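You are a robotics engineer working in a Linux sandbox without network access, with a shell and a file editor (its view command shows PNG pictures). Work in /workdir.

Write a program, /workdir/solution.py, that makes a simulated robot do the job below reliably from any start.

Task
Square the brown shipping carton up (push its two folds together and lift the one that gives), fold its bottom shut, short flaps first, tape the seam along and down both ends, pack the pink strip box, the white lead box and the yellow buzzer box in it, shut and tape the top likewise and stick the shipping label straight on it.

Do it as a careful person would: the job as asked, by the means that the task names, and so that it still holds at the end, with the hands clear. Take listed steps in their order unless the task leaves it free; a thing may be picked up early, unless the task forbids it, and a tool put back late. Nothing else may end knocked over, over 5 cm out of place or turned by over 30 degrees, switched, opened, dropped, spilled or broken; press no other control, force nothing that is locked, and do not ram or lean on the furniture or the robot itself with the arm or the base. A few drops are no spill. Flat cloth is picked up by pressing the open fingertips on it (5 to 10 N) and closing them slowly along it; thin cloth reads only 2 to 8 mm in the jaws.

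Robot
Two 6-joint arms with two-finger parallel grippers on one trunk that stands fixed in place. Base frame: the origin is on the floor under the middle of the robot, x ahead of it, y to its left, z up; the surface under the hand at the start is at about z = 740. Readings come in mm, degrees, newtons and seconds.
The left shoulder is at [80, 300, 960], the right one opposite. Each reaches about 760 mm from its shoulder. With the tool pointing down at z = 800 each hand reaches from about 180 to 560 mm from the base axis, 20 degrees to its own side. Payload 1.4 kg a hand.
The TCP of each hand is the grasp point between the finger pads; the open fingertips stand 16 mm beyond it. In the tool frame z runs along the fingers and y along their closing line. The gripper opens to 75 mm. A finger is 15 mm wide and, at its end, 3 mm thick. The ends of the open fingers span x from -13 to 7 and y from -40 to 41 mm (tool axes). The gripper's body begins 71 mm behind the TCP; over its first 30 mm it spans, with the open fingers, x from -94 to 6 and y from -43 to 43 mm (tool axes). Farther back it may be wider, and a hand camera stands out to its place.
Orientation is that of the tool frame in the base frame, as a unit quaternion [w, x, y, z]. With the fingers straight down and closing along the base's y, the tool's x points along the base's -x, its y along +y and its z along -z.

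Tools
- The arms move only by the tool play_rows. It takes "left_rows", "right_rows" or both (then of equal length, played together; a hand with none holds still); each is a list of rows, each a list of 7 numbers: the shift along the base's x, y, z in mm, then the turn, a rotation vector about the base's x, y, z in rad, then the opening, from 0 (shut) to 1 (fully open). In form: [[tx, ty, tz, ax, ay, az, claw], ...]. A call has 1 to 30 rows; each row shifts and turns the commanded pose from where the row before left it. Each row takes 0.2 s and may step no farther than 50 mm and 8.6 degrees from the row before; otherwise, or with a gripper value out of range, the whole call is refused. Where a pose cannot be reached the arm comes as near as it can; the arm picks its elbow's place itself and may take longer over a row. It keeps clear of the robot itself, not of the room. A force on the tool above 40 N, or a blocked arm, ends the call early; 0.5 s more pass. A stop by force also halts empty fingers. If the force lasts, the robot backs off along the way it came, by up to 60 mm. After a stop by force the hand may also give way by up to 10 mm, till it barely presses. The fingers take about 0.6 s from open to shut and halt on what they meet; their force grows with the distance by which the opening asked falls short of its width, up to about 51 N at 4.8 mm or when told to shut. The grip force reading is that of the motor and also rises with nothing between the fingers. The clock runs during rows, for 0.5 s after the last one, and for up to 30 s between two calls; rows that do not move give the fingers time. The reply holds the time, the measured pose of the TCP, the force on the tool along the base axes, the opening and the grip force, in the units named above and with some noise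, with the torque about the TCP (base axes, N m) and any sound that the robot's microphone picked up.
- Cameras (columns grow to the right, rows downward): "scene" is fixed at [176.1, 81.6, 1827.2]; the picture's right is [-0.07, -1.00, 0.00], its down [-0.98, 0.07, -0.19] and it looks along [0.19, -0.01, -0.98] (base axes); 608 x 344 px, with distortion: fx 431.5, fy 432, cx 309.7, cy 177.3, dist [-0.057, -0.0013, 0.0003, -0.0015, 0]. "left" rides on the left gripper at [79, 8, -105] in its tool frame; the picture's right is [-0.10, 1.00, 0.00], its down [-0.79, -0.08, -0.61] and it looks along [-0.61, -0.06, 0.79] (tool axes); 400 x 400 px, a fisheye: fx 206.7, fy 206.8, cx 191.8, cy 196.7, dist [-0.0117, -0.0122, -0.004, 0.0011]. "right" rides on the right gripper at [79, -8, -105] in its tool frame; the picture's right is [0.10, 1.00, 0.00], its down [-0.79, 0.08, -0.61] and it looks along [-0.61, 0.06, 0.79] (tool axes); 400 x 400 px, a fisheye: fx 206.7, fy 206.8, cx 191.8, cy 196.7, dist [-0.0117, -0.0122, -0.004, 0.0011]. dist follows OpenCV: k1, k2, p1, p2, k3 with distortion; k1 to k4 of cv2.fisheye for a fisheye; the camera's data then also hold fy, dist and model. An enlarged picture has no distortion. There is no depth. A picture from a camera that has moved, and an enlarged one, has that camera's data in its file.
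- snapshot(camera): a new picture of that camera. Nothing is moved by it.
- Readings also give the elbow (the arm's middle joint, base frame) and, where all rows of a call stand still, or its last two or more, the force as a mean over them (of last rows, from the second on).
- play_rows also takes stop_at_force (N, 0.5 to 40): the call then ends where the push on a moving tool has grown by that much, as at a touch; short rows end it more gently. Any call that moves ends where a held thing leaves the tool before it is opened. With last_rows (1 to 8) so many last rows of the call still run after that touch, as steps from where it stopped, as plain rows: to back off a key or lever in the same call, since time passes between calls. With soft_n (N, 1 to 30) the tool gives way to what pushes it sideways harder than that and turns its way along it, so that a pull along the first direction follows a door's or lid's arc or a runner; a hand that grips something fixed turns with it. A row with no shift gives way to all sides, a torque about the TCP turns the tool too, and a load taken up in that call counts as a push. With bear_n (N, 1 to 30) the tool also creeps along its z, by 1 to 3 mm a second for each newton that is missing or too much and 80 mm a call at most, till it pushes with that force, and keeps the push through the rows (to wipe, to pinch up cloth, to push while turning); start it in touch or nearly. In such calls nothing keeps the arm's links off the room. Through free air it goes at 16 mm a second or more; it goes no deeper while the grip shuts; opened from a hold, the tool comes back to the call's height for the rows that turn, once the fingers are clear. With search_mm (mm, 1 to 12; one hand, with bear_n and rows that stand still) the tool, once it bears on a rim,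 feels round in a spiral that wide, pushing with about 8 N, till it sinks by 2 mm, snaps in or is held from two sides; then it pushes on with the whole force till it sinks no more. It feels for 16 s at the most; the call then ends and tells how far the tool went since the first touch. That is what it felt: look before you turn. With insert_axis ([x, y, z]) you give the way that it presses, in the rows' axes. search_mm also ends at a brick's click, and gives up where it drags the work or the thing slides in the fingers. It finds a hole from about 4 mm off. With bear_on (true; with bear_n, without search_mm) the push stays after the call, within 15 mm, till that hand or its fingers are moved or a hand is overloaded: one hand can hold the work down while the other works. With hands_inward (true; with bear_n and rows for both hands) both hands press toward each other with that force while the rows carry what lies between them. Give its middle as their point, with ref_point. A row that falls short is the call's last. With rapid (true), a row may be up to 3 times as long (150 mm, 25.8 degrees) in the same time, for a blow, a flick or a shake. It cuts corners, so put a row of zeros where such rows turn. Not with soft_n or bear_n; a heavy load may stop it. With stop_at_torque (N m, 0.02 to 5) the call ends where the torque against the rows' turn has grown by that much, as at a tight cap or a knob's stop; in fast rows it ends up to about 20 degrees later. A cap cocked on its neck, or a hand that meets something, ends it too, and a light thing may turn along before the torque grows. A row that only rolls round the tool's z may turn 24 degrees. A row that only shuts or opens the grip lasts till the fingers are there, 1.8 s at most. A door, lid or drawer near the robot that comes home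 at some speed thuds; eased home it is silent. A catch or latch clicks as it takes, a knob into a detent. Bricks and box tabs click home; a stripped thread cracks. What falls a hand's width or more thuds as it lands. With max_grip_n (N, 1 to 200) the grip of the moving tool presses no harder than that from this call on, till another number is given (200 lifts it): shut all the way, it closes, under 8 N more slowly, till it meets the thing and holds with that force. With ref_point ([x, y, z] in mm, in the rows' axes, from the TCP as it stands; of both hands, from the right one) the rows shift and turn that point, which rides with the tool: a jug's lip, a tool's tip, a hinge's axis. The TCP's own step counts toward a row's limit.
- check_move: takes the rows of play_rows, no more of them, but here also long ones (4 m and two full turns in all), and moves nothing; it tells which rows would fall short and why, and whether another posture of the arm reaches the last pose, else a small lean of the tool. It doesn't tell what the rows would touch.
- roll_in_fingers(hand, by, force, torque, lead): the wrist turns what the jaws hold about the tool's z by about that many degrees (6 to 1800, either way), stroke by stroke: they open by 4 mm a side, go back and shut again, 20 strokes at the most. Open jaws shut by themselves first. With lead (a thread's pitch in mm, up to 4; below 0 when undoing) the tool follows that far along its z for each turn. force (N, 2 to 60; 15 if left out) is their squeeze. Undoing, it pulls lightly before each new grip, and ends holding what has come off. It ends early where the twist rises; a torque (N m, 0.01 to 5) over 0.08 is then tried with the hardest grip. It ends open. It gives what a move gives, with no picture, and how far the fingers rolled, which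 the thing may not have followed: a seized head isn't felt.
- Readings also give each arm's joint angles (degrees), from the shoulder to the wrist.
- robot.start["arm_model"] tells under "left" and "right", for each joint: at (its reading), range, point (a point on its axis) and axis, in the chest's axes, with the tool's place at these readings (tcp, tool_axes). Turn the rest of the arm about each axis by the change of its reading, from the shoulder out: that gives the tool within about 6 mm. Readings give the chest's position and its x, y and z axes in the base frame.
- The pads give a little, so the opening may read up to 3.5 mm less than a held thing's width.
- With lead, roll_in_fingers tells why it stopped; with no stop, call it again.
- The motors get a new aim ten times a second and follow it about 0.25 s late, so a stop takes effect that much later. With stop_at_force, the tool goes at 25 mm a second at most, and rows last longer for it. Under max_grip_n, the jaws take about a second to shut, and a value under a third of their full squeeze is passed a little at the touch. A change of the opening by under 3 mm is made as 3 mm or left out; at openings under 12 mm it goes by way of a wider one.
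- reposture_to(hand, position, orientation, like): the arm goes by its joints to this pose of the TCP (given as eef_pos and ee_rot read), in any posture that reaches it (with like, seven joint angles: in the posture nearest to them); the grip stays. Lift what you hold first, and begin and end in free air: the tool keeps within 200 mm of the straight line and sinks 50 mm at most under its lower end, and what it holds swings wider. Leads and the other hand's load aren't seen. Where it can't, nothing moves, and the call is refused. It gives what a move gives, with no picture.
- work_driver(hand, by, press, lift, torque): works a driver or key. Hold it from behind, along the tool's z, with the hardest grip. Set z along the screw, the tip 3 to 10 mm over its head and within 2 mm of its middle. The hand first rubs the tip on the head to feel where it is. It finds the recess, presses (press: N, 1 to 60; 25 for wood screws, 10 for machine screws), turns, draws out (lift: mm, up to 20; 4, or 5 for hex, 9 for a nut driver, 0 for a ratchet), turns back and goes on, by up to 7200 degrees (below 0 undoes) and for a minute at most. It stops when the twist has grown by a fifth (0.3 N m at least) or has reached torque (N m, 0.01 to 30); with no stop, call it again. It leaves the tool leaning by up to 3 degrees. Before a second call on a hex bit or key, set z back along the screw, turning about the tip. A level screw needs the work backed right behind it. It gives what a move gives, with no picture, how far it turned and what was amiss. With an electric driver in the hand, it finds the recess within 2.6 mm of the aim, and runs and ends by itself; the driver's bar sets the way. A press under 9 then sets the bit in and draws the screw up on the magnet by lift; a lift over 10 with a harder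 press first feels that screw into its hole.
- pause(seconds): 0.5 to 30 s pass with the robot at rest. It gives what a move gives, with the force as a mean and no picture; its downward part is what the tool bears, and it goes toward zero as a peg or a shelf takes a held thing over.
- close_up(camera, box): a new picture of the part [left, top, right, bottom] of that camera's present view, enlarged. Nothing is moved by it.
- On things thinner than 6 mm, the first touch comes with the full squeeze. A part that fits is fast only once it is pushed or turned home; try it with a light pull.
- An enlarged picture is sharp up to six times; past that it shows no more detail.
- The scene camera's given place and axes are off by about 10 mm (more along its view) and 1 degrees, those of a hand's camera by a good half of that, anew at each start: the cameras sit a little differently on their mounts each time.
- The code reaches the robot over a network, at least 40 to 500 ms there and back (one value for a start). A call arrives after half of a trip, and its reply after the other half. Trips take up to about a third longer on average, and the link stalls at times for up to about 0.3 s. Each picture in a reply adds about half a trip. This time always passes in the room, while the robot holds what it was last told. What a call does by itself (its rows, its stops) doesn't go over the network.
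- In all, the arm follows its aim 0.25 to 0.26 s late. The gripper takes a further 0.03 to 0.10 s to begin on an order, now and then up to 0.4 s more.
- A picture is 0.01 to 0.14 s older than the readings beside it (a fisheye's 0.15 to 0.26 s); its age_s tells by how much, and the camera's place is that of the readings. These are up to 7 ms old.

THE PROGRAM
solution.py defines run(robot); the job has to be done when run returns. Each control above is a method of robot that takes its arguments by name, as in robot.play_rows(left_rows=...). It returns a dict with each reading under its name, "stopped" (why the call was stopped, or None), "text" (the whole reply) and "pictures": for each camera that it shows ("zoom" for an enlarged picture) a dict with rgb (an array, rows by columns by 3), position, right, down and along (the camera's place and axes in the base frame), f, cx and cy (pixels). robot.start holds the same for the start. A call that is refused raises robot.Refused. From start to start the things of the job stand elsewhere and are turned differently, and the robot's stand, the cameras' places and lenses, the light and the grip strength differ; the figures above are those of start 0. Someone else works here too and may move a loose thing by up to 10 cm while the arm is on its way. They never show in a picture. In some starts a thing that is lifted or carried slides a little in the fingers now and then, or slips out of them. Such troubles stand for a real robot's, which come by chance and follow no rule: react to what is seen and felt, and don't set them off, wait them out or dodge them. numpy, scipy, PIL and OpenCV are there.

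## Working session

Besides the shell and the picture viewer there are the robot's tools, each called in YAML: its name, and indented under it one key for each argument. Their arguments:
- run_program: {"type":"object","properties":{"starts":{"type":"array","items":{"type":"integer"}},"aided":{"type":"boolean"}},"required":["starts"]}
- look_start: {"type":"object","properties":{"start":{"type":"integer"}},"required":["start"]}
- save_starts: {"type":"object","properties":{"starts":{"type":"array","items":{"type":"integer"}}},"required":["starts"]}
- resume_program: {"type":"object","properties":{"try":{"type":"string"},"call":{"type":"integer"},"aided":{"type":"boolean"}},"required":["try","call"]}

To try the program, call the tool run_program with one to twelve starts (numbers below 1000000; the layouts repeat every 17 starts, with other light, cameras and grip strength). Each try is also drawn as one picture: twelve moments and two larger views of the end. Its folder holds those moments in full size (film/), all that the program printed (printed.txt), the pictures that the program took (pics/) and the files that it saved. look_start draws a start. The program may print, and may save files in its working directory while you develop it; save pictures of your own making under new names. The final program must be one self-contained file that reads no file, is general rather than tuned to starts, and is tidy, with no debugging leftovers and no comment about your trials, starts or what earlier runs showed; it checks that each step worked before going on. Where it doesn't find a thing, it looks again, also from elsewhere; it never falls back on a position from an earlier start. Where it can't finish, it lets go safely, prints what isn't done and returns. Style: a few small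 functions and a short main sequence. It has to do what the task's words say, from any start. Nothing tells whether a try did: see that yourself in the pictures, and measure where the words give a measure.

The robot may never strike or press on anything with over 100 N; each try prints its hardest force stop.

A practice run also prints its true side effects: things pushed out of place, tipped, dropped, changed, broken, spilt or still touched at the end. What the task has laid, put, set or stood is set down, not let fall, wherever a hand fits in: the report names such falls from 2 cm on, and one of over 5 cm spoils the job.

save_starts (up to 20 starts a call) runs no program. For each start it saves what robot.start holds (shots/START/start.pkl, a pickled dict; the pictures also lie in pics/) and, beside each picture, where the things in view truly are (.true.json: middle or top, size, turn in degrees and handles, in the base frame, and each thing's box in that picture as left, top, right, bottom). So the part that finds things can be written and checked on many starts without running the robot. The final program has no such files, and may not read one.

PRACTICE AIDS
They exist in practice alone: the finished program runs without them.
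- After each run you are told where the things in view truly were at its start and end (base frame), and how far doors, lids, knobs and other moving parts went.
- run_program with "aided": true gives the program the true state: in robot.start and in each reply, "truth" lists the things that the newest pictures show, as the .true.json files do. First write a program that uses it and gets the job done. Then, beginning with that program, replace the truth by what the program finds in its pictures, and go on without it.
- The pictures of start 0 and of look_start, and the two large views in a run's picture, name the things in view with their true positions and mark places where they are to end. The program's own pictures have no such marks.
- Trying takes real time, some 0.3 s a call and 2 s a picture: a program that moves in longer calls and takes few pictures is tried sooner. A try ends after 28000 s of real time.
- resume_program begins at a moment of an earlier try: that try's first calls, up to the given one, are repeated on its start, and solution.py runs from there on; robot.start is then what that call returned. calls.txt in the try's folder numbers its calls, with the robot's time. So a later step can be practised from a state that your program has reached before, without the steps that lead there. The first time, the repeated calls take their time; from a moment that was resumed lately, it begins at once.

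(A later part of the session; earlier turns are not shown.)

```bash
cd /workdir; cat fin/world.py fin/carton.py fin/hands.py
```

```text
from hands import *
from cal import *
from carton import *

PARK = (12, -18, 105, 65, 0, 0)
LOOKS = [(15, 12, 163, -62, -64, -85), (-61, 25, 145, -74, 38, -85), (-25, 58, 31, 69, -22, -107), (-64, 22, 72, 76, 36, -89),
         (-36, 17, 99, 49, -1, -27), (-14, 16, 100, 39, 0, 0), (-61, 54, 58, 75, 41, -16), (-28, 43, 38, 76, 8, 88),
         (-58, 26, 69, 77, 10, 103), (-64, -2, 160, -52, 44, 72), (5, 15, 158, -73, -58, 92), (21, -15, 135, 29, -60, 107),
         (9, -1, 120, 46, 1, 17)]
UNKNOWN_ROOM = {'things': (pose((0, 0, TABLE)), (2000, 2000, 78)), 'wall': (pose((0, 990, 1000)), (2000, 500, 1000)),
                'leaflet': (pose((510, 0, TABLE), turn(Y, 30)) @ pose((200, 0, 150)), (200, 420, 170))}
BULK = {'flat': ((0, 0, 0), FLAT), 'gun': ((0, 0, 0), vec(307, 125, 58)), 'label': ((13, 0, -38), vec(142, 118, 78)),
        **{name: ((0, 0, 0), size) for name, size in BOXES.items()}}
NONE = np.zeros(3)


def go_to_posture(rig, hand, q=PARK):
    side = SIDE[hand]
    rig.travel(hand, chain(hand, vec(*q) * (side, 1, 1, 1, side, side))[0], 1, speed=220, spin=40)


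def close_up(rig, point, radius):
    """The scene camera's enlarged picture of a place, in a list that is empty if it does not see the place."""
    middle, size = rig.scene.project(point), vec(*rig.scene.rgb.shape[1::-1])
    half = size / size[1] * radius * scale_at(rig.scene, point)
    low, high = (middle - half).clip(0, size), (middle + half).clip(0, size)
    return [rig.look('scene', np.r_[low, high])] if (high - low > half).all() else []


def glance(rig, point, radius=190):
    """Pictures of a place from all the cameras that face it."""
    views = close_up(rig, point, radius)
    for hand, arm in rig.arms.items():
        sight = apply(inv(arm.at()), point) - (79, 0, -105)
        if unit(sight) @ (-0.61, 0, 0.79) > 0.5 and np.linalg.norm(sight) < 560:
            views.append(rig.look(hand))
    return views


def look_round(rig, hands, postures=LOOKS):
    views = []
    for hand in hands:
        for q in postures:
            go_to_posture(rig, hand, q)
            views.append(rig.look(hand))
        go_to_posture(rig, hand)
    return views


def remember(rig, name, T):
    shift, size = BULK[name]
    rig.things[name], rig.blocks[name] = T, (T @ pose(shift), size / 2)
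    return T


def free_hands(rig):
    return [hand for hand, arm in rig.arms.items() if not arm.held and not arm.push.any() and (arm.claw > 0 or arm.width < 1)]


def look_down(rig, hand, point):
    """Bring a hand's camera over a place."""
    def over(way):
        return natural(hand, point + way[0] * Z - way[1] * unit((point - arm_base(hand)) * (1, 1, 0)), way[2])
    ways = itertools.product((150, 200, 250), (-40, 0, 50, 100), (0, 15, 30, 45))
    way, value = choose(ways, lambda w: 0.02 * w[0] + 0.03 * abs(w[1] + 40) + 0.05 * w[2], lambda w: ease(rig, hand, [over(w)], solid(rig), 75))
    if value > 0:
        rig.travel(hand, over(way), 1)


def searches(rig, near, radius):
    """Pictures for finding a thing, ever more thoroughly, each with the pose round which to search."""
    if near is not None:
        yield glance(rig, near[:3, 3], radius), near
        for hand in sorted(free_hands(rig), key=lambda hand: -SIDE[hand] * near[1, 3])[:1]:
            look_down(rig, hand, near[:3, 3])
            yield glance(rig, near[:3, 3], radius + 110), near
    views = look_round(rig, free_hands(rig), LOOKS[2:9]) + [rig.look('scene')]
    yield views, near
    yield views, None


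def locate(rig, name):
    """Look at a thing again; if it is not where it was, look for it from elsewhere."""
    for views, near in searches(rig, rig.things.get(name), 200 if name in ('flat', 'gun') else 130):
        T = FINDERS[name](views, near, rig.edge)
        noted(rig, name, views, T)  #D
        if T is not None:
            return remember(rig, name, T)
    raise Failed('cannot find the ' + name)


def survey(rig):
    """Look round with all cameras, calibrate the robot by what they see, and find the room and the things."""
    rig.blocks = dict(UNKNOWN_ROOM)
    for hand in SIDE:
        go_to_posture(rig, hand)
    rig.scene = rig.look('scene')
    views = [rig.scene]
    for place in ((740, 100, 880), (740, -100, 880), (390, 30, 745), (560, -380, 800), (450, 300, 770)):
        views += close_up(rig, vec(*place), 150)
    views += look_round(rig, SIDE)
    marks = calibrate(rig, [view for view in views if view.camera == 'scene' or np.abs(view.arms[view.camera].strain()).max() < 1.5])
    for arm in rig.arms.values():
        arm.aim = arm.at()
    rig.edge, rig.wall = find_table(views)
    rig.blocks = {'wall': (pose((0, rig.wall + 500, 1000)), (2000, 500, 1000)), 'leaflet': find_leaflet(marks)}
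    found = {name: find(views, None, rig.edge) for name, find in FINDERS.items()}
    align(rig, views, found)  #D
    for name in sorted(found, key=lambda name: found[name] is None):
        locate(rig, name) if found[name] is None else remember(rig, name, found[name])


def note_carton(rig, carton):
    rig.carton, rig.blocks['carton'] = carton, carton.block()
    return carton.S


def see_carton(rig, *loose, expected=None, **angles):
    """Measure where the carton is, and those of its angles that may have changed."""
    guess = (rig.carton if expected is None else Carton(expected, **rig.carton.angles)).changed(**angles)
    views = glance(rig, guess.block()[0][:3, 3])
    return note_carton(rig, fit_carton(rig, views, guess, loose))


def solid(rig, *skip):
    return FIXED + [block for name, block in rig.blocks.items() if name not in skip]


def ease(rig, hand, poses, blocks, width=30, held=()):
    """The least of the degrees that the joints keep from their ends and of the millimetres that the hand keeps from blocks."""
    least = np.inf
    for T in poses:
        least = min(least, rig.arms[hand].margin(T))
        if least > -5:
            spheres = balls(hand, joints_for(hand, T)[0], width, held)
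            least = min(least, clearance(spheres, blocks[1:]) + 6, clearance(spheres[4:], blocks[:1]) + 6)
    return least


def choose(options, cost, worth, enough=10):
    """The option whose worth, counted up to what is enough, most exceeds its cost; and that worth."""
    best = (-np.inf, None, None)
    for option in sorted(options, key=cost):
        if enough - cost(option) <= best[0]:
            break
        value = min(enough, worth(option))
        best = max(best, (value - cost(option), option, value), key=lambda b: b[0])
    return best[1:]


def site(rig, usual, poses, swivels=(0,), further=lambda S, blocks: np.inf):
    """The place near the usual one at which a carton stands free and the hands best take their poses; and a test for places that will do."""
    blocks = solid(rig, 'carton', 'flat', *BOXES)

    def worth(S):
        rim = np.vstack([a + (np.roll(a, 1, 0) - a) * s for a in Carton(S, **usual.angles).corners() for s in (0, 0.5)])
        room = min(clearance(np.c_[rim, np.zeros(len(rim))], blocks[1:]) - 4, rim[:, 0].mean() - rig.edge - 70, further(S, blocks))
        return room if room < -15 else min(room, *(ease(rig, hand, own, blocks) for hand, own in poses(S).items()))
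    changes = itertools.product(range(-80, 61, 10), range(-80, 61, 20), swivels)
    change, value = choose(changes, lambda c: 0.05 * np.linalg.norm(vec(*c) * (1, 1, 2)), lambda c: worth(slid(usual.S, c)))
    log('site', change, 'worth %.0f' % value)  #D
    goal = slid(usual.S, change)
    return goal, lambda S: (gap(S, goal) < vec(9, 3)).all() or (gap(S, goal) < vec(32, 9)).all() and worth(S) > value - 6


def reach(rig, poses, claw, *loose):
    """Bring the hands to their poses near the carton; they follow if it turns out to have moved."""
    for _ in range(4):
        S = rig.carton.S
        for hand, T in poses(S).items():
            rig.travel(hand, T, claw[hand] if isinstance(claw, dict) else claw)
        rig.settle(*poses(S))
        if (gap(S, see_carton(rig, *loose)) < vec(14, 7)).all():
            return rig.carton.S
    raise Failed('the carton does not stay in place')


def reach_thing(rig, hand, name, hover, claw):
    """Bring a hand to its pose near a thing; it follows if the thing turns out to have moved."""
    for _ in range(4):
        T = rig.things[name]
        rig.travel(hand, hover(T), claw)
        rig.settle(hand)
        seen = locate(rig, name)
        if name in BOXES and seen[:3, 0] @ T[:3, 0] < 0:
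            seen = remember(rig, name, slid(seen, (0, 0, 180)))
        if (gap(T, seen) < vec(14, 10)).all():
            return seen
    raise Failed('the %s does not stay in place' % name)


def lift(rig, *hands, by=45 * Z):
    rig.relax(*hands)
    rig.move({hand: shifted(rig.arms[hand].aim, by) for hand in hands}, push=dict.fromkeys(hands, NONE))


def arrived(rig, hand):
    """Whether a hand that went down got to its aim, rather than onto something."""
    arm = rig.arms[hand]
    off = arm.at()[:3, 3] - arm.aim[:3, 3]
    return off[2] < 6 and np.hypot(*off[:2]) < 8
from things import *

FLAPS = ('near', 'far', 'left', 'right')


class Carton:
    """The carton as seen from the opening S that is being worked on: the angle of its walls, of each flap, and of the flaps at the other end."""

    def __init__(self, S, **angles):
        self.S, self.angles = S, {'walls': 90.0, 'other': 0.0, **dict.fromkeys(FLAPS, 0.0), **angles}

    def slant(self):
        """From the middle of the opening to the middle of the far wall."""
        return turn(Z, self.angles['walls']) @ (75, 0, 0) + 2 * Y

    def changed(self, x=0, y=0, yaw=0, **angles):
        """The carton slid on the table and with other angles; the near wall stays in place as the walls turn."""
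        new = Carton(self.S, **{**self.angles, **angles})
        new.S = slid(self.S, (x, y, yaw)) @ pose(new.slant() - self.slant())
        return new

    def panels(self):
        """Walls and flaps, each as its middle and two half edges."""
        across = turn(Z, self.angles['walls']) @ X
        outward = np.cross(across, Z)
        sides = [(-self.slant(), 110 * X, -Y, 0), (self.slant(), 110 * X, Y, 0), (-110 * X - 2 * outward, 73 * across, -outward, 4), (110 * X + 2 * outward, 73 * across, outward, 4)]
        panels = []
        for name, (middle, half, out, sunk) in zip(FLAPS, sides):
            panels.append((middle - 50.5 * Z, half * 1.02, (50.5 - sunk) * Z))
            for angle, end in ((self.angles[name], 1), (self.angles['other'], -1)):
                flap = 38.5 * (np.cos(np.radians(angle)) * end * Z - np.sin(np.radians(angle)) * out)
                panels.append((middle + (end * (50.5 - sunk) - 50.5) * Z + flap, half, flap))
        panels = np.array(panels) @ self.S[:3, :3].T
        panels[:, 0] += self.S[:3, 3]
        return panels

    def corners(self):
        panels = self.panels()
        return panels[:, :1] + vec((1, 1), (1, -1), (-1, -1), (-1, 1)) @ panels[:, 1:]

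    def block(self):
        points = apply(inv(self.S), self.corners().reshape(-1, 3))
        return self.S @ pose((points.max(0) + points.min(0)) / 2), np.ptp(points, axis=0) / 2 + 2

    def turned_over(self):
        """The same carton, shut at this end, as seen from its other opening."""
        return Carton(self.S @ pose((0, 0, -101), turn(X, 180)), walls=180 - self.angles['walls'], other=90.0)
from rig import *

ROLLER = vec(141.5, -50.5, 0)
SHORT_FOLD = [(150, 40, 52, 26, 15), (105, 40, 52, 26, 15), (85, 40, 50, 26, 15), (70, 38, 44, 28, 15), (60, 22, 24, 32, 8), (56, 8, -3, 38, 3), (60, 0, -27, 42, 0)]


def tool(p, z, x=None, y=None, point=TIP):
    """Tool pose with the fingertips at p and the fingers along z."""
    R = axes(z, x=x, y=y)
    return pose(np.asarray(p, float) - R @ point, R)


def slanted(azimuth, tilt):
    """The direction that leans from straight down toward an azimuth."""
    return turn(Z, azimuth) @ turn(Y, -tilt) @ -Z


def aimed(p, azimuth, tilt, roll=0):
    fingers = slanted(azimuth, tilt)
    return tool(p, fingers, x=turn(fingers, roll) @ -Z)


def azimuth_of(v):
    return np.degrees(np.arctan2(v[1], v[0]))


def natural(hand, p, tilt):
    """The hand leaning away from its shoulder."""
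    return aimed(p, azimuth_of(p - arm_base(hand)), tilt)


def seam_frame(x, y, z, swivel=0):
    """Frame of a carton's opening: x along the seam to the right, y away from the robot."""
    return pose((x, y, z), turn(Z, swivel - 90))


def end_tool(S, hand, p, slope, lean=0):
    """A hand that reaches in from its own end of the opening S, jaws across the seam; p's x counts toward that end."""
    end = -SIDE[hand]
    R = turn(X, lean) @ axes(slanted(0, -end * slope), x=vec(end, 0, -1))
    return S @ pose(vec(*p) * (end, 1, 1) - R @ TIP, R)


def fold_tools(F, angle, out=(0, 0), up=0):
    """Both hands on the two folds of the lying carton, whose walls stand at this angle; F lies under its lower wall."""
    astride = np.interp(angle, (45, 86), (0, 1))
    fold = vec(111 + out[1] - 7 * astride, -25, 7 + up + 5 * astride) + turn(Y, -angle) @ (150, 0, 0)
    right = tool(fold, slanted(0, -30 - angle / 8), x=-Y, point=TIP + (0, 9, 0))
    return {'left': F @ tool((-115 - out[0], -25, 2 + up), slanted(0, 35), x=-Y), 'right': F @ about(fold, right[:3, 1], -10) @ right}


def lip_tool(S, off, deep=22):
    """The left hand's jaws round the upper flap of a lying carton, coming from above and from the left."""
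    along, across = turn(X, -28) @ -Z, turn(X, -28) @ Y
    return S @ pose((0, 77, 77) + along * deep + across * off, axes(along * np.cos(0.66) + X * np.sin(0.66), x=-X))


def hang_tool(S):
    """The left hand that holds the standing carton by its far flap."""
    return S @ pose((0, 77, 55), axes(slanted(0, 38), x=-X))


def wall_tool(S, angle, off=10, z=-20):
    """The left hand's far finger outside the left wall, which stands at this angle."""
    p = vec(-110, 75, z) + turn(Z, angle) @ (-100, off, 0)
    return end_tool(S, 'left', (-p[0], p[1] - 38, z), 48)


def flap_tool(S, angle=0, height=54, out=88):
    """The left hand's fingers astride the far flap, which is folded by this angle."""
    return about(apply(S, (0, 77, 0)), S[:3, 0], angle) @ end_tool(S, 'left', (out, 77, height), 69)


def bridge_tool(S, p):
    """The right hand lying over both short flaps."""
    return S @ tool(p, slanted(194, 47), x=turn(Z, 14) @ (-1, 0, 1))


def near_tool(S, angle, height):
    """The open right hand's near fingertip on the near flap, which is folded by this angle."""
    return end_tool(S, 'right', vec(-25, -39, 0) + turn(X, -angle) @ (0, -5, height), 34)


def corner_tool(S, hand, out=0):
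    """Open jaws round an upright edge of the carton: the far left one or the near right one."""
    end, swivel = -SIDE[hand], azimuth_of(S[:3, 1])
    outward = unit((end, -end, 0))
    azimuth, twist = (45 - 0.75 * swivel, 12 - 0.5 * swivel) if hand == 'left' else (20 - 0.6 * swivel, -8)
    return S @ tool(vec(end * 114, -end * 79, -26) + outward * (out - 21), slanted(azimuth_of(-outward) + azimuth, 48), y=-turn(Z, twist + 90) @ outward)


def clamp_tool(K, hand, out=0):
    """Open fingertips on an end wall of the carton whose middle is K."""
    end = -SIDE[hand]
    R = turn(X, -33) @ axes((-end * np.cos(0.244), np.sin(0.244), 0), x=Y)
    return K @ pose(vec(end * (114 + out), -25, 8) - R @ TIP, R)


def gun_at(S, along, height, lean):
    """Pose of the tape gun whose roller is at this place over the seam and which runs to the left."""
    R = turn(Y, lean) @ np.column_stack([-Z, X, -Y])
    return S @ pose((along, 0, height) - R @ ROLLER, R)


def side_tool(S, p):
    """The left hand reaching onto the carton from its far side."""
    return aimed(apply(S, p), azimuth_of(S[:3, 1]) - 150, 55, -60)


def box_grip(size, off, tilt, deep=17):
    return tool((-off, 0, size[2] / 2 - deep), slanted(0, tilt), x=X)


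def label_grip(azimuth, pitch, deep=14):
    return tool((deep - 57, 0, 0), slanted(azimuth, 90 - pitch), y=Z)


GRIP_TO_TAPE = tool((-42, -17, -5), slanted(0, 15), x=X, point=np.zeros(3))
```

```bash
cd /workdir; cat fin/rig.py fin/plan.py fin/dev.py
```

```text
from kin import *
from cam import *
from plan import *

JOINT_LAG = vec(0.3, 1.0, 0.9, 0.7, 0.9, 0.6)
JOINT_GIVE = vec(0.06, 0.085, 0.06, 0.42, 0.65, 0.5)
JOINT_SPRING = np.radians(vec(80, 80, 80, 10, 10, 10))
MOST_TRIM = vec(3.5, 3.5, 3.5, 14, 14, 8)
TIP = vec(-3, 0, 16)


class Failed(Exception):
    """A step of the job did not work."""


def check(fine, what):
    if not fine:
        raise Failed(what)


def weight_torques(hand, q):
    """Rough torque (N m) of the arm's own weight about each joint."""
    T, points, directions = chain(hand, q)
    masses = vec(1.3, 0.9, 0.45, 0.35, 0.55, 0.1)
    places = np.vstack([(points[1:4] + points[2:5]) / 2, apply(T, [(-44, 0, -150), (-44, 0, -90), (70, 0, -110)])])
    first = [0, 0, 1, 2, 3, 4]
    moments = np.array([masses[k:] @ (places[k:] - points[j]) for j, k in enumerate(first)])
    return 0.00981 * (moments[:, 0] * directions[:, 1] - moments[:, 1] * directions[:, 0])


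class Arm:
    """One arm: its calibration, its aim, the push it keeps up and what was last commanded."""

    def __init__(self, hand, reply):
        self.hand = hand
        self.offset, self.mount = np.zeros(6), np.eye(4)
        self.claw = min(1.0, reply[hand + '_grip_width'] / 75)
        self.point, self.weight, self.weight_at, self.held = TIP, 0.0, np.zeros(3), ()
        self.read(reply)
        self.rest_here(reply)

    def rest_here(self, reply):
        """At the start and after a stop, the commanded pose is the measured one."""
        self.sent = read_pose(reply, self.hand)
        self.push, self.lead, self.trim = np.zeros(3), np.zeros(6), np.zeros(6)
        self.aim = self.at()

    def read(self, reply):
        self.q = read_joints(reply, self.hand)
        self.width, self.force = reply[self.hand + '_grip_width'], np.array(reply[self.hand + '_wrist_force'])

    def error(self, q):
        return self.offset + JOINT_GIVE * weight_torques(self.hand, q)

    def strain(self):
        """Degrees by which the joints trail their command beyond friction."""
        trail = joints_for(self.hand, self.sent)[0] - self.q
        return trail - np.clip(trail, -JOINT_LAG, JOINT_LAG)

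    def at(self):
        """Where the tool truly is."""
        return chain(self.hand, self.q + self.error(self.q) - JOINT_GIVE * JOINT_SPRING * self.strain())[0]

    def motor_joints(self, T):
        q = joints_for(self.hand, T)[0]
        return q - self.error(q)

    def margin(self, T):
        q, free = joints_for(self.hand, T)
        q = q - self.offset
        return min((q - JOINT_LOW).min(), (JOINT_HIGH - q).min()) + min(0.0, free + 2)

    def effort(self, q, push):
        """Extra joint angles that make the tool push with this force and bear its load."""
        T, points, directions = chain(self.hand, q)
        moments = np.cross(apply(T, self.point) - points, push) + np.cross(apply(T, self.weight_at) - points, self.weight * Z)
        return (moments * directions).sum(1) / 1000 * (1 / JOINT_SPRING + JOINT_GIVE)

    def command(self, T, push):
        """The pose to command, led a little so that joint friction does not leave the tool behind."""
        q = self.motor_joints(T)
        self.lead = np.clip(self.lead + np.clip(4 * (q - self.motor_joints(self.aim)), -1.2, 1.2), -JOINT_LAG, JOINT_LAG)
        self.aim, self.push = T, push
        return self.pose_for(q + self.lead + self.trim + self.effort(q, push))

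    def pose_for(self, q):
        return chain(self.hand, np.clip(q, JOINT_LOW + 0.7, JOINT_HIGH - 0.7))[0]

    def row(self, T):
        step = np.r_[T[:3, 3] - self.sent[:3, 3], rotvec(T[:3, :3] @ self.sent[:3, :3].T), self.claw]
        self.sent = T
        return step.tolist()


class Rig:
    def __init__(self, robot):
        self.robot, self.reply = robot, robot.start
        self.arms = {hand: Arm(hand, robot.start) for hand in SIDE}
        self.blocks, self.things, self.moved, self.scene_shift = {}, {}, False, np.eye(4)
        self.scene = self.edge = self.wall = self.carton = self.gun_home = self.gun_grip = None

    def send(self, commands, **options):
        """Play commanded poses, one a row; steps that are too long for a row are split."""
        fine = {h: [self.arms[h].sent] for h in commands}
        for goals in zip(*commands.values()):
            starts = [poses[-1] for poses in fine.values()]
            parts = int(max(max(gap(a, b) / vec(48, 8.3)) for a, b in zip(starts, goals))) + 1
            for poses, a, b in zip(fine.values(), starts, goals):
                poses += [blend(a, b, (k + 1) / parts) for k in range(parts)]
        for i in range(1, len(poses), 30):
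            rows = {h + '_rows': [self.arms[h].row(T) for T in fine[h][i:i + 30]] for h in fine}
            self.reply = self.robot.play_rows(**rows, **options)
            stop, self.moved = self.reply['stopped'] or '', True
            for arm in self.arms.values():
                arm.read(self.reply)
            if 'left the tool' in stop:
                log('LOOSE', stop)  #D
                done = min(i + int(re.search(r'row (\d+)', stop)[1]), len(poses) - 1)
                rest = {h: fine[h][done:] if h in fine else [arm.sent] * (len(poses) - done) for h, arm in self.arms.items()}
                for h, arm in self.arms.items():
                    arm.sent = read_pose(self.reply, h)
                return self.send(rest, **options)
            if stop or 'out of reach' in self.reply['text']:
                log('STOP', stop or [l for l in self.reply['text'].split('\n') if 'reach' in l])  #D
                for h in SIDE if stop else fine:
                    self.arms[h].rest_here(self.reply)
                return False
        return True

    def move(self, paths, claw=None, push=None, speed=100.0, spin=25.0, rest=0, **options):
        """Both hands pass their poses together, at mm and degrees a second at most, and build up a push."""
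        size = max(len(p) if isinstance(p, list) else 1 for p in paths.values())

        def spread(first, values):
            values = [first] + (values if isinstance(values, list) else [values])
            return values + values[-1:] * (size + 1 - len(values))
        pushes = {h: spread(self.arms[h].push, (push or {}).get(h, self.arms[h].push)) for h in paths}
        paths = {h: spread(self.arms[h].aim, p) for h, p in paths.items()}
        seconds = [max(max(*(gap(paths[h][k], paths[h][k + 1]) / vec(speed, spin)),
                           np.linalg.norm(pushes[h][k + 1] - pushes[h][k]) / 20, 1e-4) for h in paths) for k in range(size)]
        clock = np.r_[0, np.cumsum(seconds)]
        marks = np.interp(np.linspace(0, clock[-1], int(np.ceil(clock[-1] / 0.2)) + 1)[1:], clock, np.arange(size + 1))
        marks = [(min(int(m), size - 1), m - min(int(m), size - 1)) for m in list(marks) + [size] * rest]
        commands = {}
        for h, p in paths.items():
            arm, f = self.arms[h], pushes[h]
            arm.claw = (claw or {}).get(h, arm.claw)
            poses = [blend(p[k], p[k + 1], s) for k, s in marks]
            worst = min(poses, key=arm.margin)
            log('UNREACHABLE', h, worst[:3, 3], joints_for(h, worst)) if arm.margin(worst) < 0 else 0  #D
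            check(arm.margin(worst) > min(0, arm.margin(arm.aim)) - 9, 'the %s hand cannot reach its place' % h)
            commands[h] = [arm.command(T, f[k] + s * (f[k + 1] - f[k])) for T, (k, s) in zip(poses, marks)]
        return self.send(commands, **options)

    def swing(self, goals, claw=None):
        """A move through free air, straight in the joints."""
        ends = {h: (joints_for(h, self.arms[h].aim)[0], joints_for(h, T)[0]) for h, T in goals.items()}
        paths = {h: [chain(h, a + (b - a) * s)[0] for s in np.linspace(0, 1, 9)[1:]] for h, (a, b) in ends.items()}
        return self.move(paths, claw, speed=170, spin=32)

    def room(self, hand, skip=()):
        """A function that tells how far spheres of this arm keep from everything known."""
        other = self.arms['left' if hand == 'right' else 'right']
        others = whole_arm(other.hand, other.aim, other.width, other.held)
        blocks = FIXED + [b for name, b in self.blocks.items() if name not in skip]
        return lambda spheres: clearance(spheres, blocks, others)

    def travel(self, hand, goal, claw=None, speed=170, spin=35):
        """A planned move through free air."""
        arm = self.arms[hand]
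        width = max(arm.width, 75 * (claw or 0))
        way, free = plan_path(joints_for(hand, arm.aim)[0], joints_for(hand, goal)[0], lambda q: balls(hand, q, width, arm.held), self.room(hand))
        log('TIGHT', hand, free, goal[:3, 3]) if free < 0 else 0  #D
        return self.move({hand: [chain(hand, q)[0] for q in way]}, None if claw is None else {hand: claw}, speed=speed, spin=spin)

    def settle(self, *hands, within=2.0, tries=3):
        """Small corrections in free air until the tools are at their aims."""
        for _ in range(tries):
            commands = {}
            for h in hands:
                arm = self.arms[h]
                if np.linalg.norm(apply(arm.at(), arm.point) - apply(arm.aim, arm.point)) > within:
                    goal = arm.motor_joints(arm.aim)
                    held = arm.trim + arm.effort(goal, arm.push)
                    miss, pull = goal - arm.q, joints_for(h, arm.sent)[0] - held - arm.q
                    way = np.sign(miss)
                    lead = way * np.clip(way * pull, 0.7 * JOINT_LAG, 3 * JOINT_LAG)
                    arm.lead = np.where(np.abs(miss) > 0.15, lead, pull - miss)
                    commands[h] = [arm.pose_for(goal + arm.lead + held)]
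            if not commands:
                break
            self.send(commands)

    def firm(self, paths, push=None, bearing=None, limit=1.0, **options):
        """Like move, but after each pose the command is led by what the tools lag, except along a bearing direction."""
        for goals in zip(*paths.values()):
            if not self.move(dict(zip(paths, goals)), push=push, **options):
                return False
            for h in paths:
                arm, free = self.arms[h], (bearing or {}).get(h, np.zeros(3))
                off = apply(arm.at(), arm.point) - apply(arm.aim, arm.point)
                miss = arm.motor_joints(shifted(arm.aim, free * (free @ off))) - arm.q
                arm.trim = np.clip(arm.trim + 0.8 * (miss - np.clip(miss, -0.3, 0.3)), -limit * MOST_TRIM, limit * MOST_TRIM)
        return True

    def relax(self, *hands):
        for h in hands:
            self.arms[h].trim = np.zeros(6)

    def grip(self, claw, **options):
        for h, opening in claw.items():
            self.arms[h].claw = opening
        return self.send({h: [self.arms[h].sent] for h in claw}, **options)

    def look(self, camera, box=None):
        """A picture, taken at rest, with the camera's corrected pose."""
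        if self.moved and camera in self.arms:
            self.reply, self.moved = self.robot.pause(seconds=0.5), False
            for arm in self.arms.values():
                arm.read(self.reply)
        if box is None:
            reply = self.robot.snapshot(camera=camera)
        else:
            reply = self.robot.close_up(camera=camera, box=[int(b) for b in box])
        view = View(reply['pictures'][camera if box is None else 'zoom'])
        view.camera, view.given = camera, view.T
        view.arms = {h: copy.copy(arm) for h, arm in self.arms.items()}
        view.truth, view.time = reply.get('truth'), self.reply['time']  #D
        self.correct(view)
        return view

    def correct(self, view):
        if view.camera in view.arms:
            arm = view.arms[view.camera]
            view.T = arm.at() @ inv(chain(arm.hand, arm.q)[0]) @ view.given @ arm.mount
        else:
            view.T = self.scene_shift @ view.given
from kin import *

TABLE = 740.0
FIXED = [(pose((0, 0, TABLE - 200)), (2000, 2000, 200)), (pose((0, 0, 672)), (160, 430, 200)),
         (pose((60, 300, 900)), (62, 62, 85)), (pose((60, -300, 900)), (62, 62, 85)), (pose((-70, 0, 1300)), (40, 40, 500))]


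def balls(hand, q, width, held=()):
    """Spheres (x, y, z, radius) that cover the hand, the forearm and what the hand holds."""
    T, points, _ = chain(hand, q)
    finger = [(-3, 2, 9, 8), (-7, 6, -12, 13), (-10, 12, -38, 17), (-38, 10, -45, 15), (-10, 24, -72, 20), (-72, 16, -72, 20)]
    own = [(x, s * (y + width / 2), z, r) for x, y, z, r in finger for s in (1, -1)]
    own += [(x, y, -86, 21) for x in (-9, -44, -79) for y in (-28, 28)]
    own += [(79, 8 * SIDE[hand], -105, 22), (38, 0, -118, 14), (-44, 0, -130, 38), (-85, 0, -125, 26)]
    own = np.array(own + list(held), float)
    own[:, :3] = apply(T, own[:, :3])
    arm = [np.r_[points[4], 40]] + [np.r_[points[3] + s * (points[2] - points[3]), 40] for s in (0, 0.25, 0.5, 0.75, 1)]
    return np.vstack([own, arm])


def whole_arm(hand, T, width, held=()):
    """Spheres that also cover the upper arm, for the other arm to keep clear of."""
    q = joints_for(hand, T)[0]
    points = chain(hand, q)[1]
    return np.vstack([balls(hand, q, width, held)] + [np.r_[points[1] + s * (points[2] - points[1]), 40] for s in (0, 0.25, 0.5, 0.75)])


def clearance(spheres, blocks, others=None):
    """Least distance of spheres from blocks (pose, half sizes) and from other spheres."""
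    least = np.inf
    for T, half in blocks:
        d = np.abs((spheres[:, :3] - T[:3, 3]) @ T[:3, :3]) - half
        least = min(least, (np.linalg.norm(d.clip(0), axis=1) + d.max(1).clip(None, 0) - spheres[:, 3]).min())
    if others is not None:
        apart = np.linalg.norm(spheres[:, None, :3] - others[:, :3], axis=2) - spheres[:, 3:] - others[:, 3]
        least = min(least, apart.min() - 10)
    return least


def plan_path(start, goal, shape, room, want=22.0):
    """Joint angles from start to goal that keep shape(q) clear by room(spheres), with as few bends as needed."""
    ends = [(shape(q), room(shape(q))) for q in (start, goal)]

    def steps(a, b):
        return np.linspace(a, b, int(np.abs(b - a).max() / 3) + 2)[1:]

    def slack(way, floor):
        least = 0.0
        for q in way[np.argsort(np.arange(len(way)) * 0.618 % 1)]:
            s = shape(q)
            need = min([want] + [free - 2 + 0.12 * np.abs(s - end).max() for end, free in ends])
            least = min(least, room(s) - need)
            if least <= floor:
                break
        return least
    random = np.random.default_rng(0)
    high = vec((start[0] + goal[0]) / 2, -5, 80, 50, 0, (start[5] + goal[5]) / 2)
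    best, score = None, -np.inf
    for k in range(500):
        shares = [(), (0.5,), (0.15, 0.85)][min(k, 1 + k % 2)]
        lift, wide = random.uniform(0, min(1, 0.15 + k / 60)), min(35, 4 + k / 6)
        vias = [start + s * (goal - start) for s in shares]
        vias = [np.clip(q + lift * (high - q) + random.normal(0, wide, 6) * (1, .6, .8, 1, 1, 1), JOINT_LOW + 6, JOINT_HIGH - 6) for q in vias]
        corners = [start] + vias + [goal]
        way = np.vstack([steps(a, b) for a, b in zip(corners, corners[1:])])
        free = slack(way, score)
        if free > score:
            best, score = way, free
        if score >= 0:
            break
    return best, score
import pickle, os, time, traceback, sys
np.set_printoptions(precision=1,suppress=True,linewidth=200)
_logf=open('log.txt','w'); DEV={'n':0,'G':np.eye(4),'look':0,'step':''}
def log(*a): print(*a,file=_logf,flush=True)
def status(rig,tag='',hands=SIDE):
    for h in hands:
        a=rig.arms[h]; T=a.at()
        log('  ',tag,'t%.0f'%rig.reply['time'],h[0],'at',T[:3,3],'err',T[:3,3]-a.aim[:3,3],'%.1fdeg'%gap(T,a.aim)[1],'F',a.force,'w',a.width)
class Counted:
    def __init__(s,robot): s.__dict__.update(_r=robot,start=robot.start,Refused=robot.Refused)
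    def __getattr__(s,k):
        f=getattr(s._r,k)
        def g(**a):
            if k=='play_rows' and FILM and not a.pop('whole',0):
                n=len(a.get('left_rows') or a['right_rows'])
                for i in range(0,n,FILM):
                    r=g(whole=1,**{q:x[i:i+FILM] if q.endswith('rows') else x for q,x in a.items()}); spy(RIG[0],r)
                    if r['stopped']: break
                return r
            DEV['n']+=1; r=f(**a)
            for l in r['text'].split('\n'):
                if 'hear' in l and 'rip' not in l: log('     HEARD',l[:100])
            return r
        return g
RIG=[]
def spy(rig,r=None,tag=''):
    rig.moved=False
    for a in rig.arms.values(): a.read(r or rig.reply)
    V=close_up(rig,vec(380,0,840),260)+[rig.look(h) for h in SIDE if h[0] in SPY]; T=truths(V); c=rig.carton and true_carton(T,rig.carton,DEV['G']); keep('spy',V)
    P=[apply(inv(under(c) if abs(c.S[2,1])>0.7 else c.S),apply(a.at(),a.point)).round() if c else a.at()[:3,3].round() for a in rig.arms.values()]
    log('     spy',tag,DEV['look'],c and show(c),'L',P[0],rig.arms['left'].force.round(),'R',P[1],rig.arms['right'].force.round())
def truths(views): return {t['name'].replace('brown shipping carton','c').strip():t for v in views for t in v.truth or []}
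def true_things(T):
    o={k.split()[0]:pose(t['centre'],turn(Z,t['yaw'])) for k,t in T.items() if 'box' in k}
    if 'c inside' in T: t=T['c inside']; R=turn(Z,t['yaw']); o['flat']=pose(vec(*t['top'][:2],745)+44.5*R[:,1]+77*R[:,0],R)
    if 'red tape gun' in T: t=T['red tape gun']; o['gun']=pose(t['centre'],turn(Z,t['yaw']))
    if 'shipping label' in T: t=T['shipping label']; o['label']=pose(t['centre'],turn(Z,t['yaw']+90))
    return o
def yaw_of(T): return np.degrees(np.arctan2(T[1,0],T[0,0]))
def miss(k,F,T):
    p=180 if k in BOXES else 360
    return '%s %s'%(k,None) if F is None else '%s %s %.0f'%(k,F[:2,3].round(),yaw_of(F))+('' if T is None else ' err %s %.1f'%(F[:2,3]-(DEV['G']@T)[:2,3],(yaw_of(F)-yaw_of(DEV['G']@T)+p/2)%p-p/2))
def keep(name,views,**extra):
    os.makedirs('looks',exist_ok=True); DEV['look']+=1
    V=[{**{k:x for k,x in v.__dict__.items() if k not in('colours','free')},'arms':{h:a.__dict__ for h,a in v.arms.items()}} for v in views]
    pickle.dump(dict(extra,views=V,G=DEV['G'],step=DEV['step'],n=DEV['n']),open('looks/%03d_%s.pkl'%(DEV['look'],name),'wb'))
def align(rig,views,F):
    T=true_things(truths(views)); ks=[k for k in F if F[k] is not None and k in T and gap(F[k],T[k])[0]<60]
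    if len(ks)>2:
        A=np.array([F[k][:3,3] for k in ks]); B=np.array([T[k][:3,3] for k in ks]); a,b=A.mean(0),B.mean(0)
        R=turn(Z,np.degrees(np.arctan2(np.cross(B-b,A-a)[:,2].sum(),((A-a)*(B-b))[:,:2].sum()))); DEV['G']=pose((a-R@b)*(1,1,0),R)
    log('edge %.0f wall %.0f'%(rig.edge,rig.wall),'|'.join(miss(k,F[k],T.get(k)) for k in F))
def noted(rig,name,views,F):
    log('   #%d'%(DEV['look']+1),'t%.0f'%rig.reply['time'],miss(name,F,true_things(truths(views)).get(name)),[v.camera[0] for v in views]); keep(name,views,found=F,near=rig.things.get(name),thing=name)
def cparts(th):
    c,s=np.cos(np.radians(th)),np.sin(np.radians(th)); P={}
    for n,p,h in (('front',(-75*c,-75*s-2),50.5),('back',(75*c,75*s+2),50.5),('left',(-110-2*s,2*c),46.5),('right',(110+2*s,-2*c),46.5)):
        P['c %s wall'%n if n!='front' else 'c']=('centre',vec(p[0],0,p[1]))
        P['c %s bottom flap'%n]=('pivot',vec(p[0],-h,p[1])); P['c %s top flap'%n]=('pivot',vec(p[0],h,p[1]))
    return P
def true_carton(T,guess,G):
    top=guess.angles['other']>45; last=DEV.setdefault('angles',{})
    last.update({k:t['now'] for k,t in T.items() if 'now' in t})
    th=next((T[k]['now'] if k!='c back wall' else 180-T[k]['now'] for k in ('c left wall','c right wall','c back wall') if k in T),last.get('th',2)); last['th']=th
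    P=cparts(th); ks=[k for k in P if k in T]
    if len(ks)<3: return None
    A=[P[k][1] for k in ks]; B=[vec(*T[k][P[k][0]]) for k in ks]; a,b=np.mean(A,0),np.mean(B,0)
    A=[p-a for p in A]; B=[p-b for p in B]
    for k in ks:
        if 'flap' in k and k.split()[1] in('front','back'):
            A.append(X*60*(1 if k in('c back bottom flap','c front top flap') else -1)); B.append(60*vec(*T[k]['axis']))
    R=Rotation.align_vectors(np.array(B),np.array(A))[0].as_matrix(); K=G@pose(b-R@a,R)
    sx=1 if K[:3,0]@guess.S[:3,0]>0 else -1; z=Y*(1 if top else -1); y=np.cross(z,X*sx)
    S=K@pose(z*50.5,np.column_stack([X*sx,y,z])); e='top' if top else 'bottom'
    names=dict(far='back' if y[2]>0 else 'front',near='front' if y[2]>0 else 'back',right='right' if sx>0 else 'left',left='left' if sx>0 else 'right')
    c=Carton(S,walls=180-th if top else th,other=guess.angles['other'],**{k:last.get('c %s %s flap'%(n,e),0) for k,n in names.items()})
    c.legs=[last.get('c %s %s flap'%(n,'bottom' if top else 'top'),0) for n in names.values()]; return c
def show(c): return '%s yaw %.1f tip %.0f '%(c.S[:3,3],yaw_of(c.S)+90,np.degrees(np.arccos(min(1,max(abs(c.S[2,2]),abs(c.S[2,1]))))))+' '.join('%s=%.0f'%(k[0],a) for k,a in c.angles.items() if k!='other')
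def fit_carton(rig,views,guess,loose):
    T=truths(views); true=true_carton(T,guess,DEV['G']); tag='   #%d t%.0f %s'%(DEV['look']+1,rig.reply['time'],''.join(v.camera[0] for v in views))
    keep('carton',views,guess=(guess.S,guess.angles),loose=loose,true=true and (true.S,true.angles,true.legs),blocks=dict(rig.blocks))
    if REAL:
        c=track(views,guess,loose)
        log(tag,show(c),'| off' if true else '',*([c.S[:2,3]-true.S[:2,3],'%.1f'%(yaw_of(c.S)-yaw_of(true.S)),' '.join('%s%+.0f'%(k[0],a-true.angles[k]) for k,a in c.angles.items() if abs(a-true.angles[k])>4),'tip %s'%show(true).split('tip ')[1].split()[0]] if true else [])); return c
    if true is None: log(tag,'NO TRUTH'); return guess
    log(tag,show(true),'legs',np.round(true.legs),'| guess off',guess.S[:2,3]-true.S[:2,3],'%.0f'%(yaw_of(guess.S)-yaw_of(true.S)))
    c=guess.changed(**{k:true.angles[k] for k in loose}); return c.changed(*(true.S@pose(-50*Z)-c.S@pose(-50*Z))[:2,3],yaw_of(true.S)-yaw_of(c.S))
def peek(rig,*cams):
    r=[rig.look(c) for c in cams]; return r,truths(r)
def gunlog(rig,S,tag):
    R=rig.arms['right']; s=''
    if tag in('ready','first half','down'):
        V,T=peek(rig,'right','scene'); keep('gun_held',V,grip=rig.gun_grip,S=S); g=T.get('red tape gun')
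        if g: s='grip off %s'%apply(inv(R.at()@inv(rig.gun_grip)),apply(DEV['G'],g['centre']))
    log('    ',tag,'roller',apply(inv(S),apply(R.at(),R.point)),'F',S[:3,:3].T@R.force,'w',R.width,s)
def boxlog(rig):
    V,T=peek(rig,'left'); keep('packed',V,S=rig.carton.S)
    log('     boxes',*['%s %s %.0f tilt %s'%(k[:5],apply(inv(rig.carton.S)@DEV['G'],t['centre']).round(),t['yaw'],t.get('tilt')) for k,t in T.items() if 'box' in k])
def labellog(rig,tag):
    V,T=peek(rig,'right','scene'); keep('label_'+tag,V,S=rig.carton.S); t=T.get('shipping label'); R=rig.arms['right']
    log('     label',tag,t and (apply(inv(rig.carton.S)@DEV['G'],t['centre']).round(),'yaw',t['yaw']+yaw_of(DEV['G'])-yaw_of(rig.carton.S),'tilt',t.get('tilt')),'w',R.width)
def pack_state(rig):
    d={k:v for k,v in rig.__dict__.items() if k not in('robot','arms','scene','carton','reply')}
    return dict(rig=d,arms={h:a.__dict__ for h,a in rig.arms.items()},scene=rig.scene and {k:v for k,v in rig.scene.__dict__.items() if k not in('arms','colours','free')},carton=rig.carton and (rig.carton.S,rig.carton.angles),dev=dict(DEV))
def run(robot):
    rig=Rig(Counted(robot)); first=0; RIG.append(rig)
    if RESUME:
        s=pickle.load(open('/workdir/runs/%s/ck%02d.pkl'%RESUME,'rb')); first=RESUME[1]; rig.__dict__.update(s['rig']); DEV.update(s['dev'])
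        for h in SIDE: rig.arms[h].__dict__.update(s['arms'][h])
        rig.scene=View.__new__(View); rig.scene.__dict__.update(s['scene']); rig.carton=s['carton'] and Carton(s['carton'][0],**s['carton'][1])
    try:
        for k,step in enumerate(STEPS):
            if first<=k<=LAST:
                DEV['step']='%02d_%s'%(k,step.__name__); log('== %d %s call %d t%.0f'%(k,step.__name__,DEV['n'],rig.reply['time'])); pickle.dump(pack_state(rig),open('ck%02d.pkl'%k,'wb')); step(rig)
        log('DONE t%.0f'%rig.reply['time']); pickle.dump(pack_state(rig),open('ck%02d.pkl'%(min(LAST,len(STEPS))+1),'wb')); log('call',DEV['n'])
    except Failed as e: log('FAILED',e,'call',DEV['n'])
    except Exception: log('CRASH',traceback.format_exc()[-900:])
```

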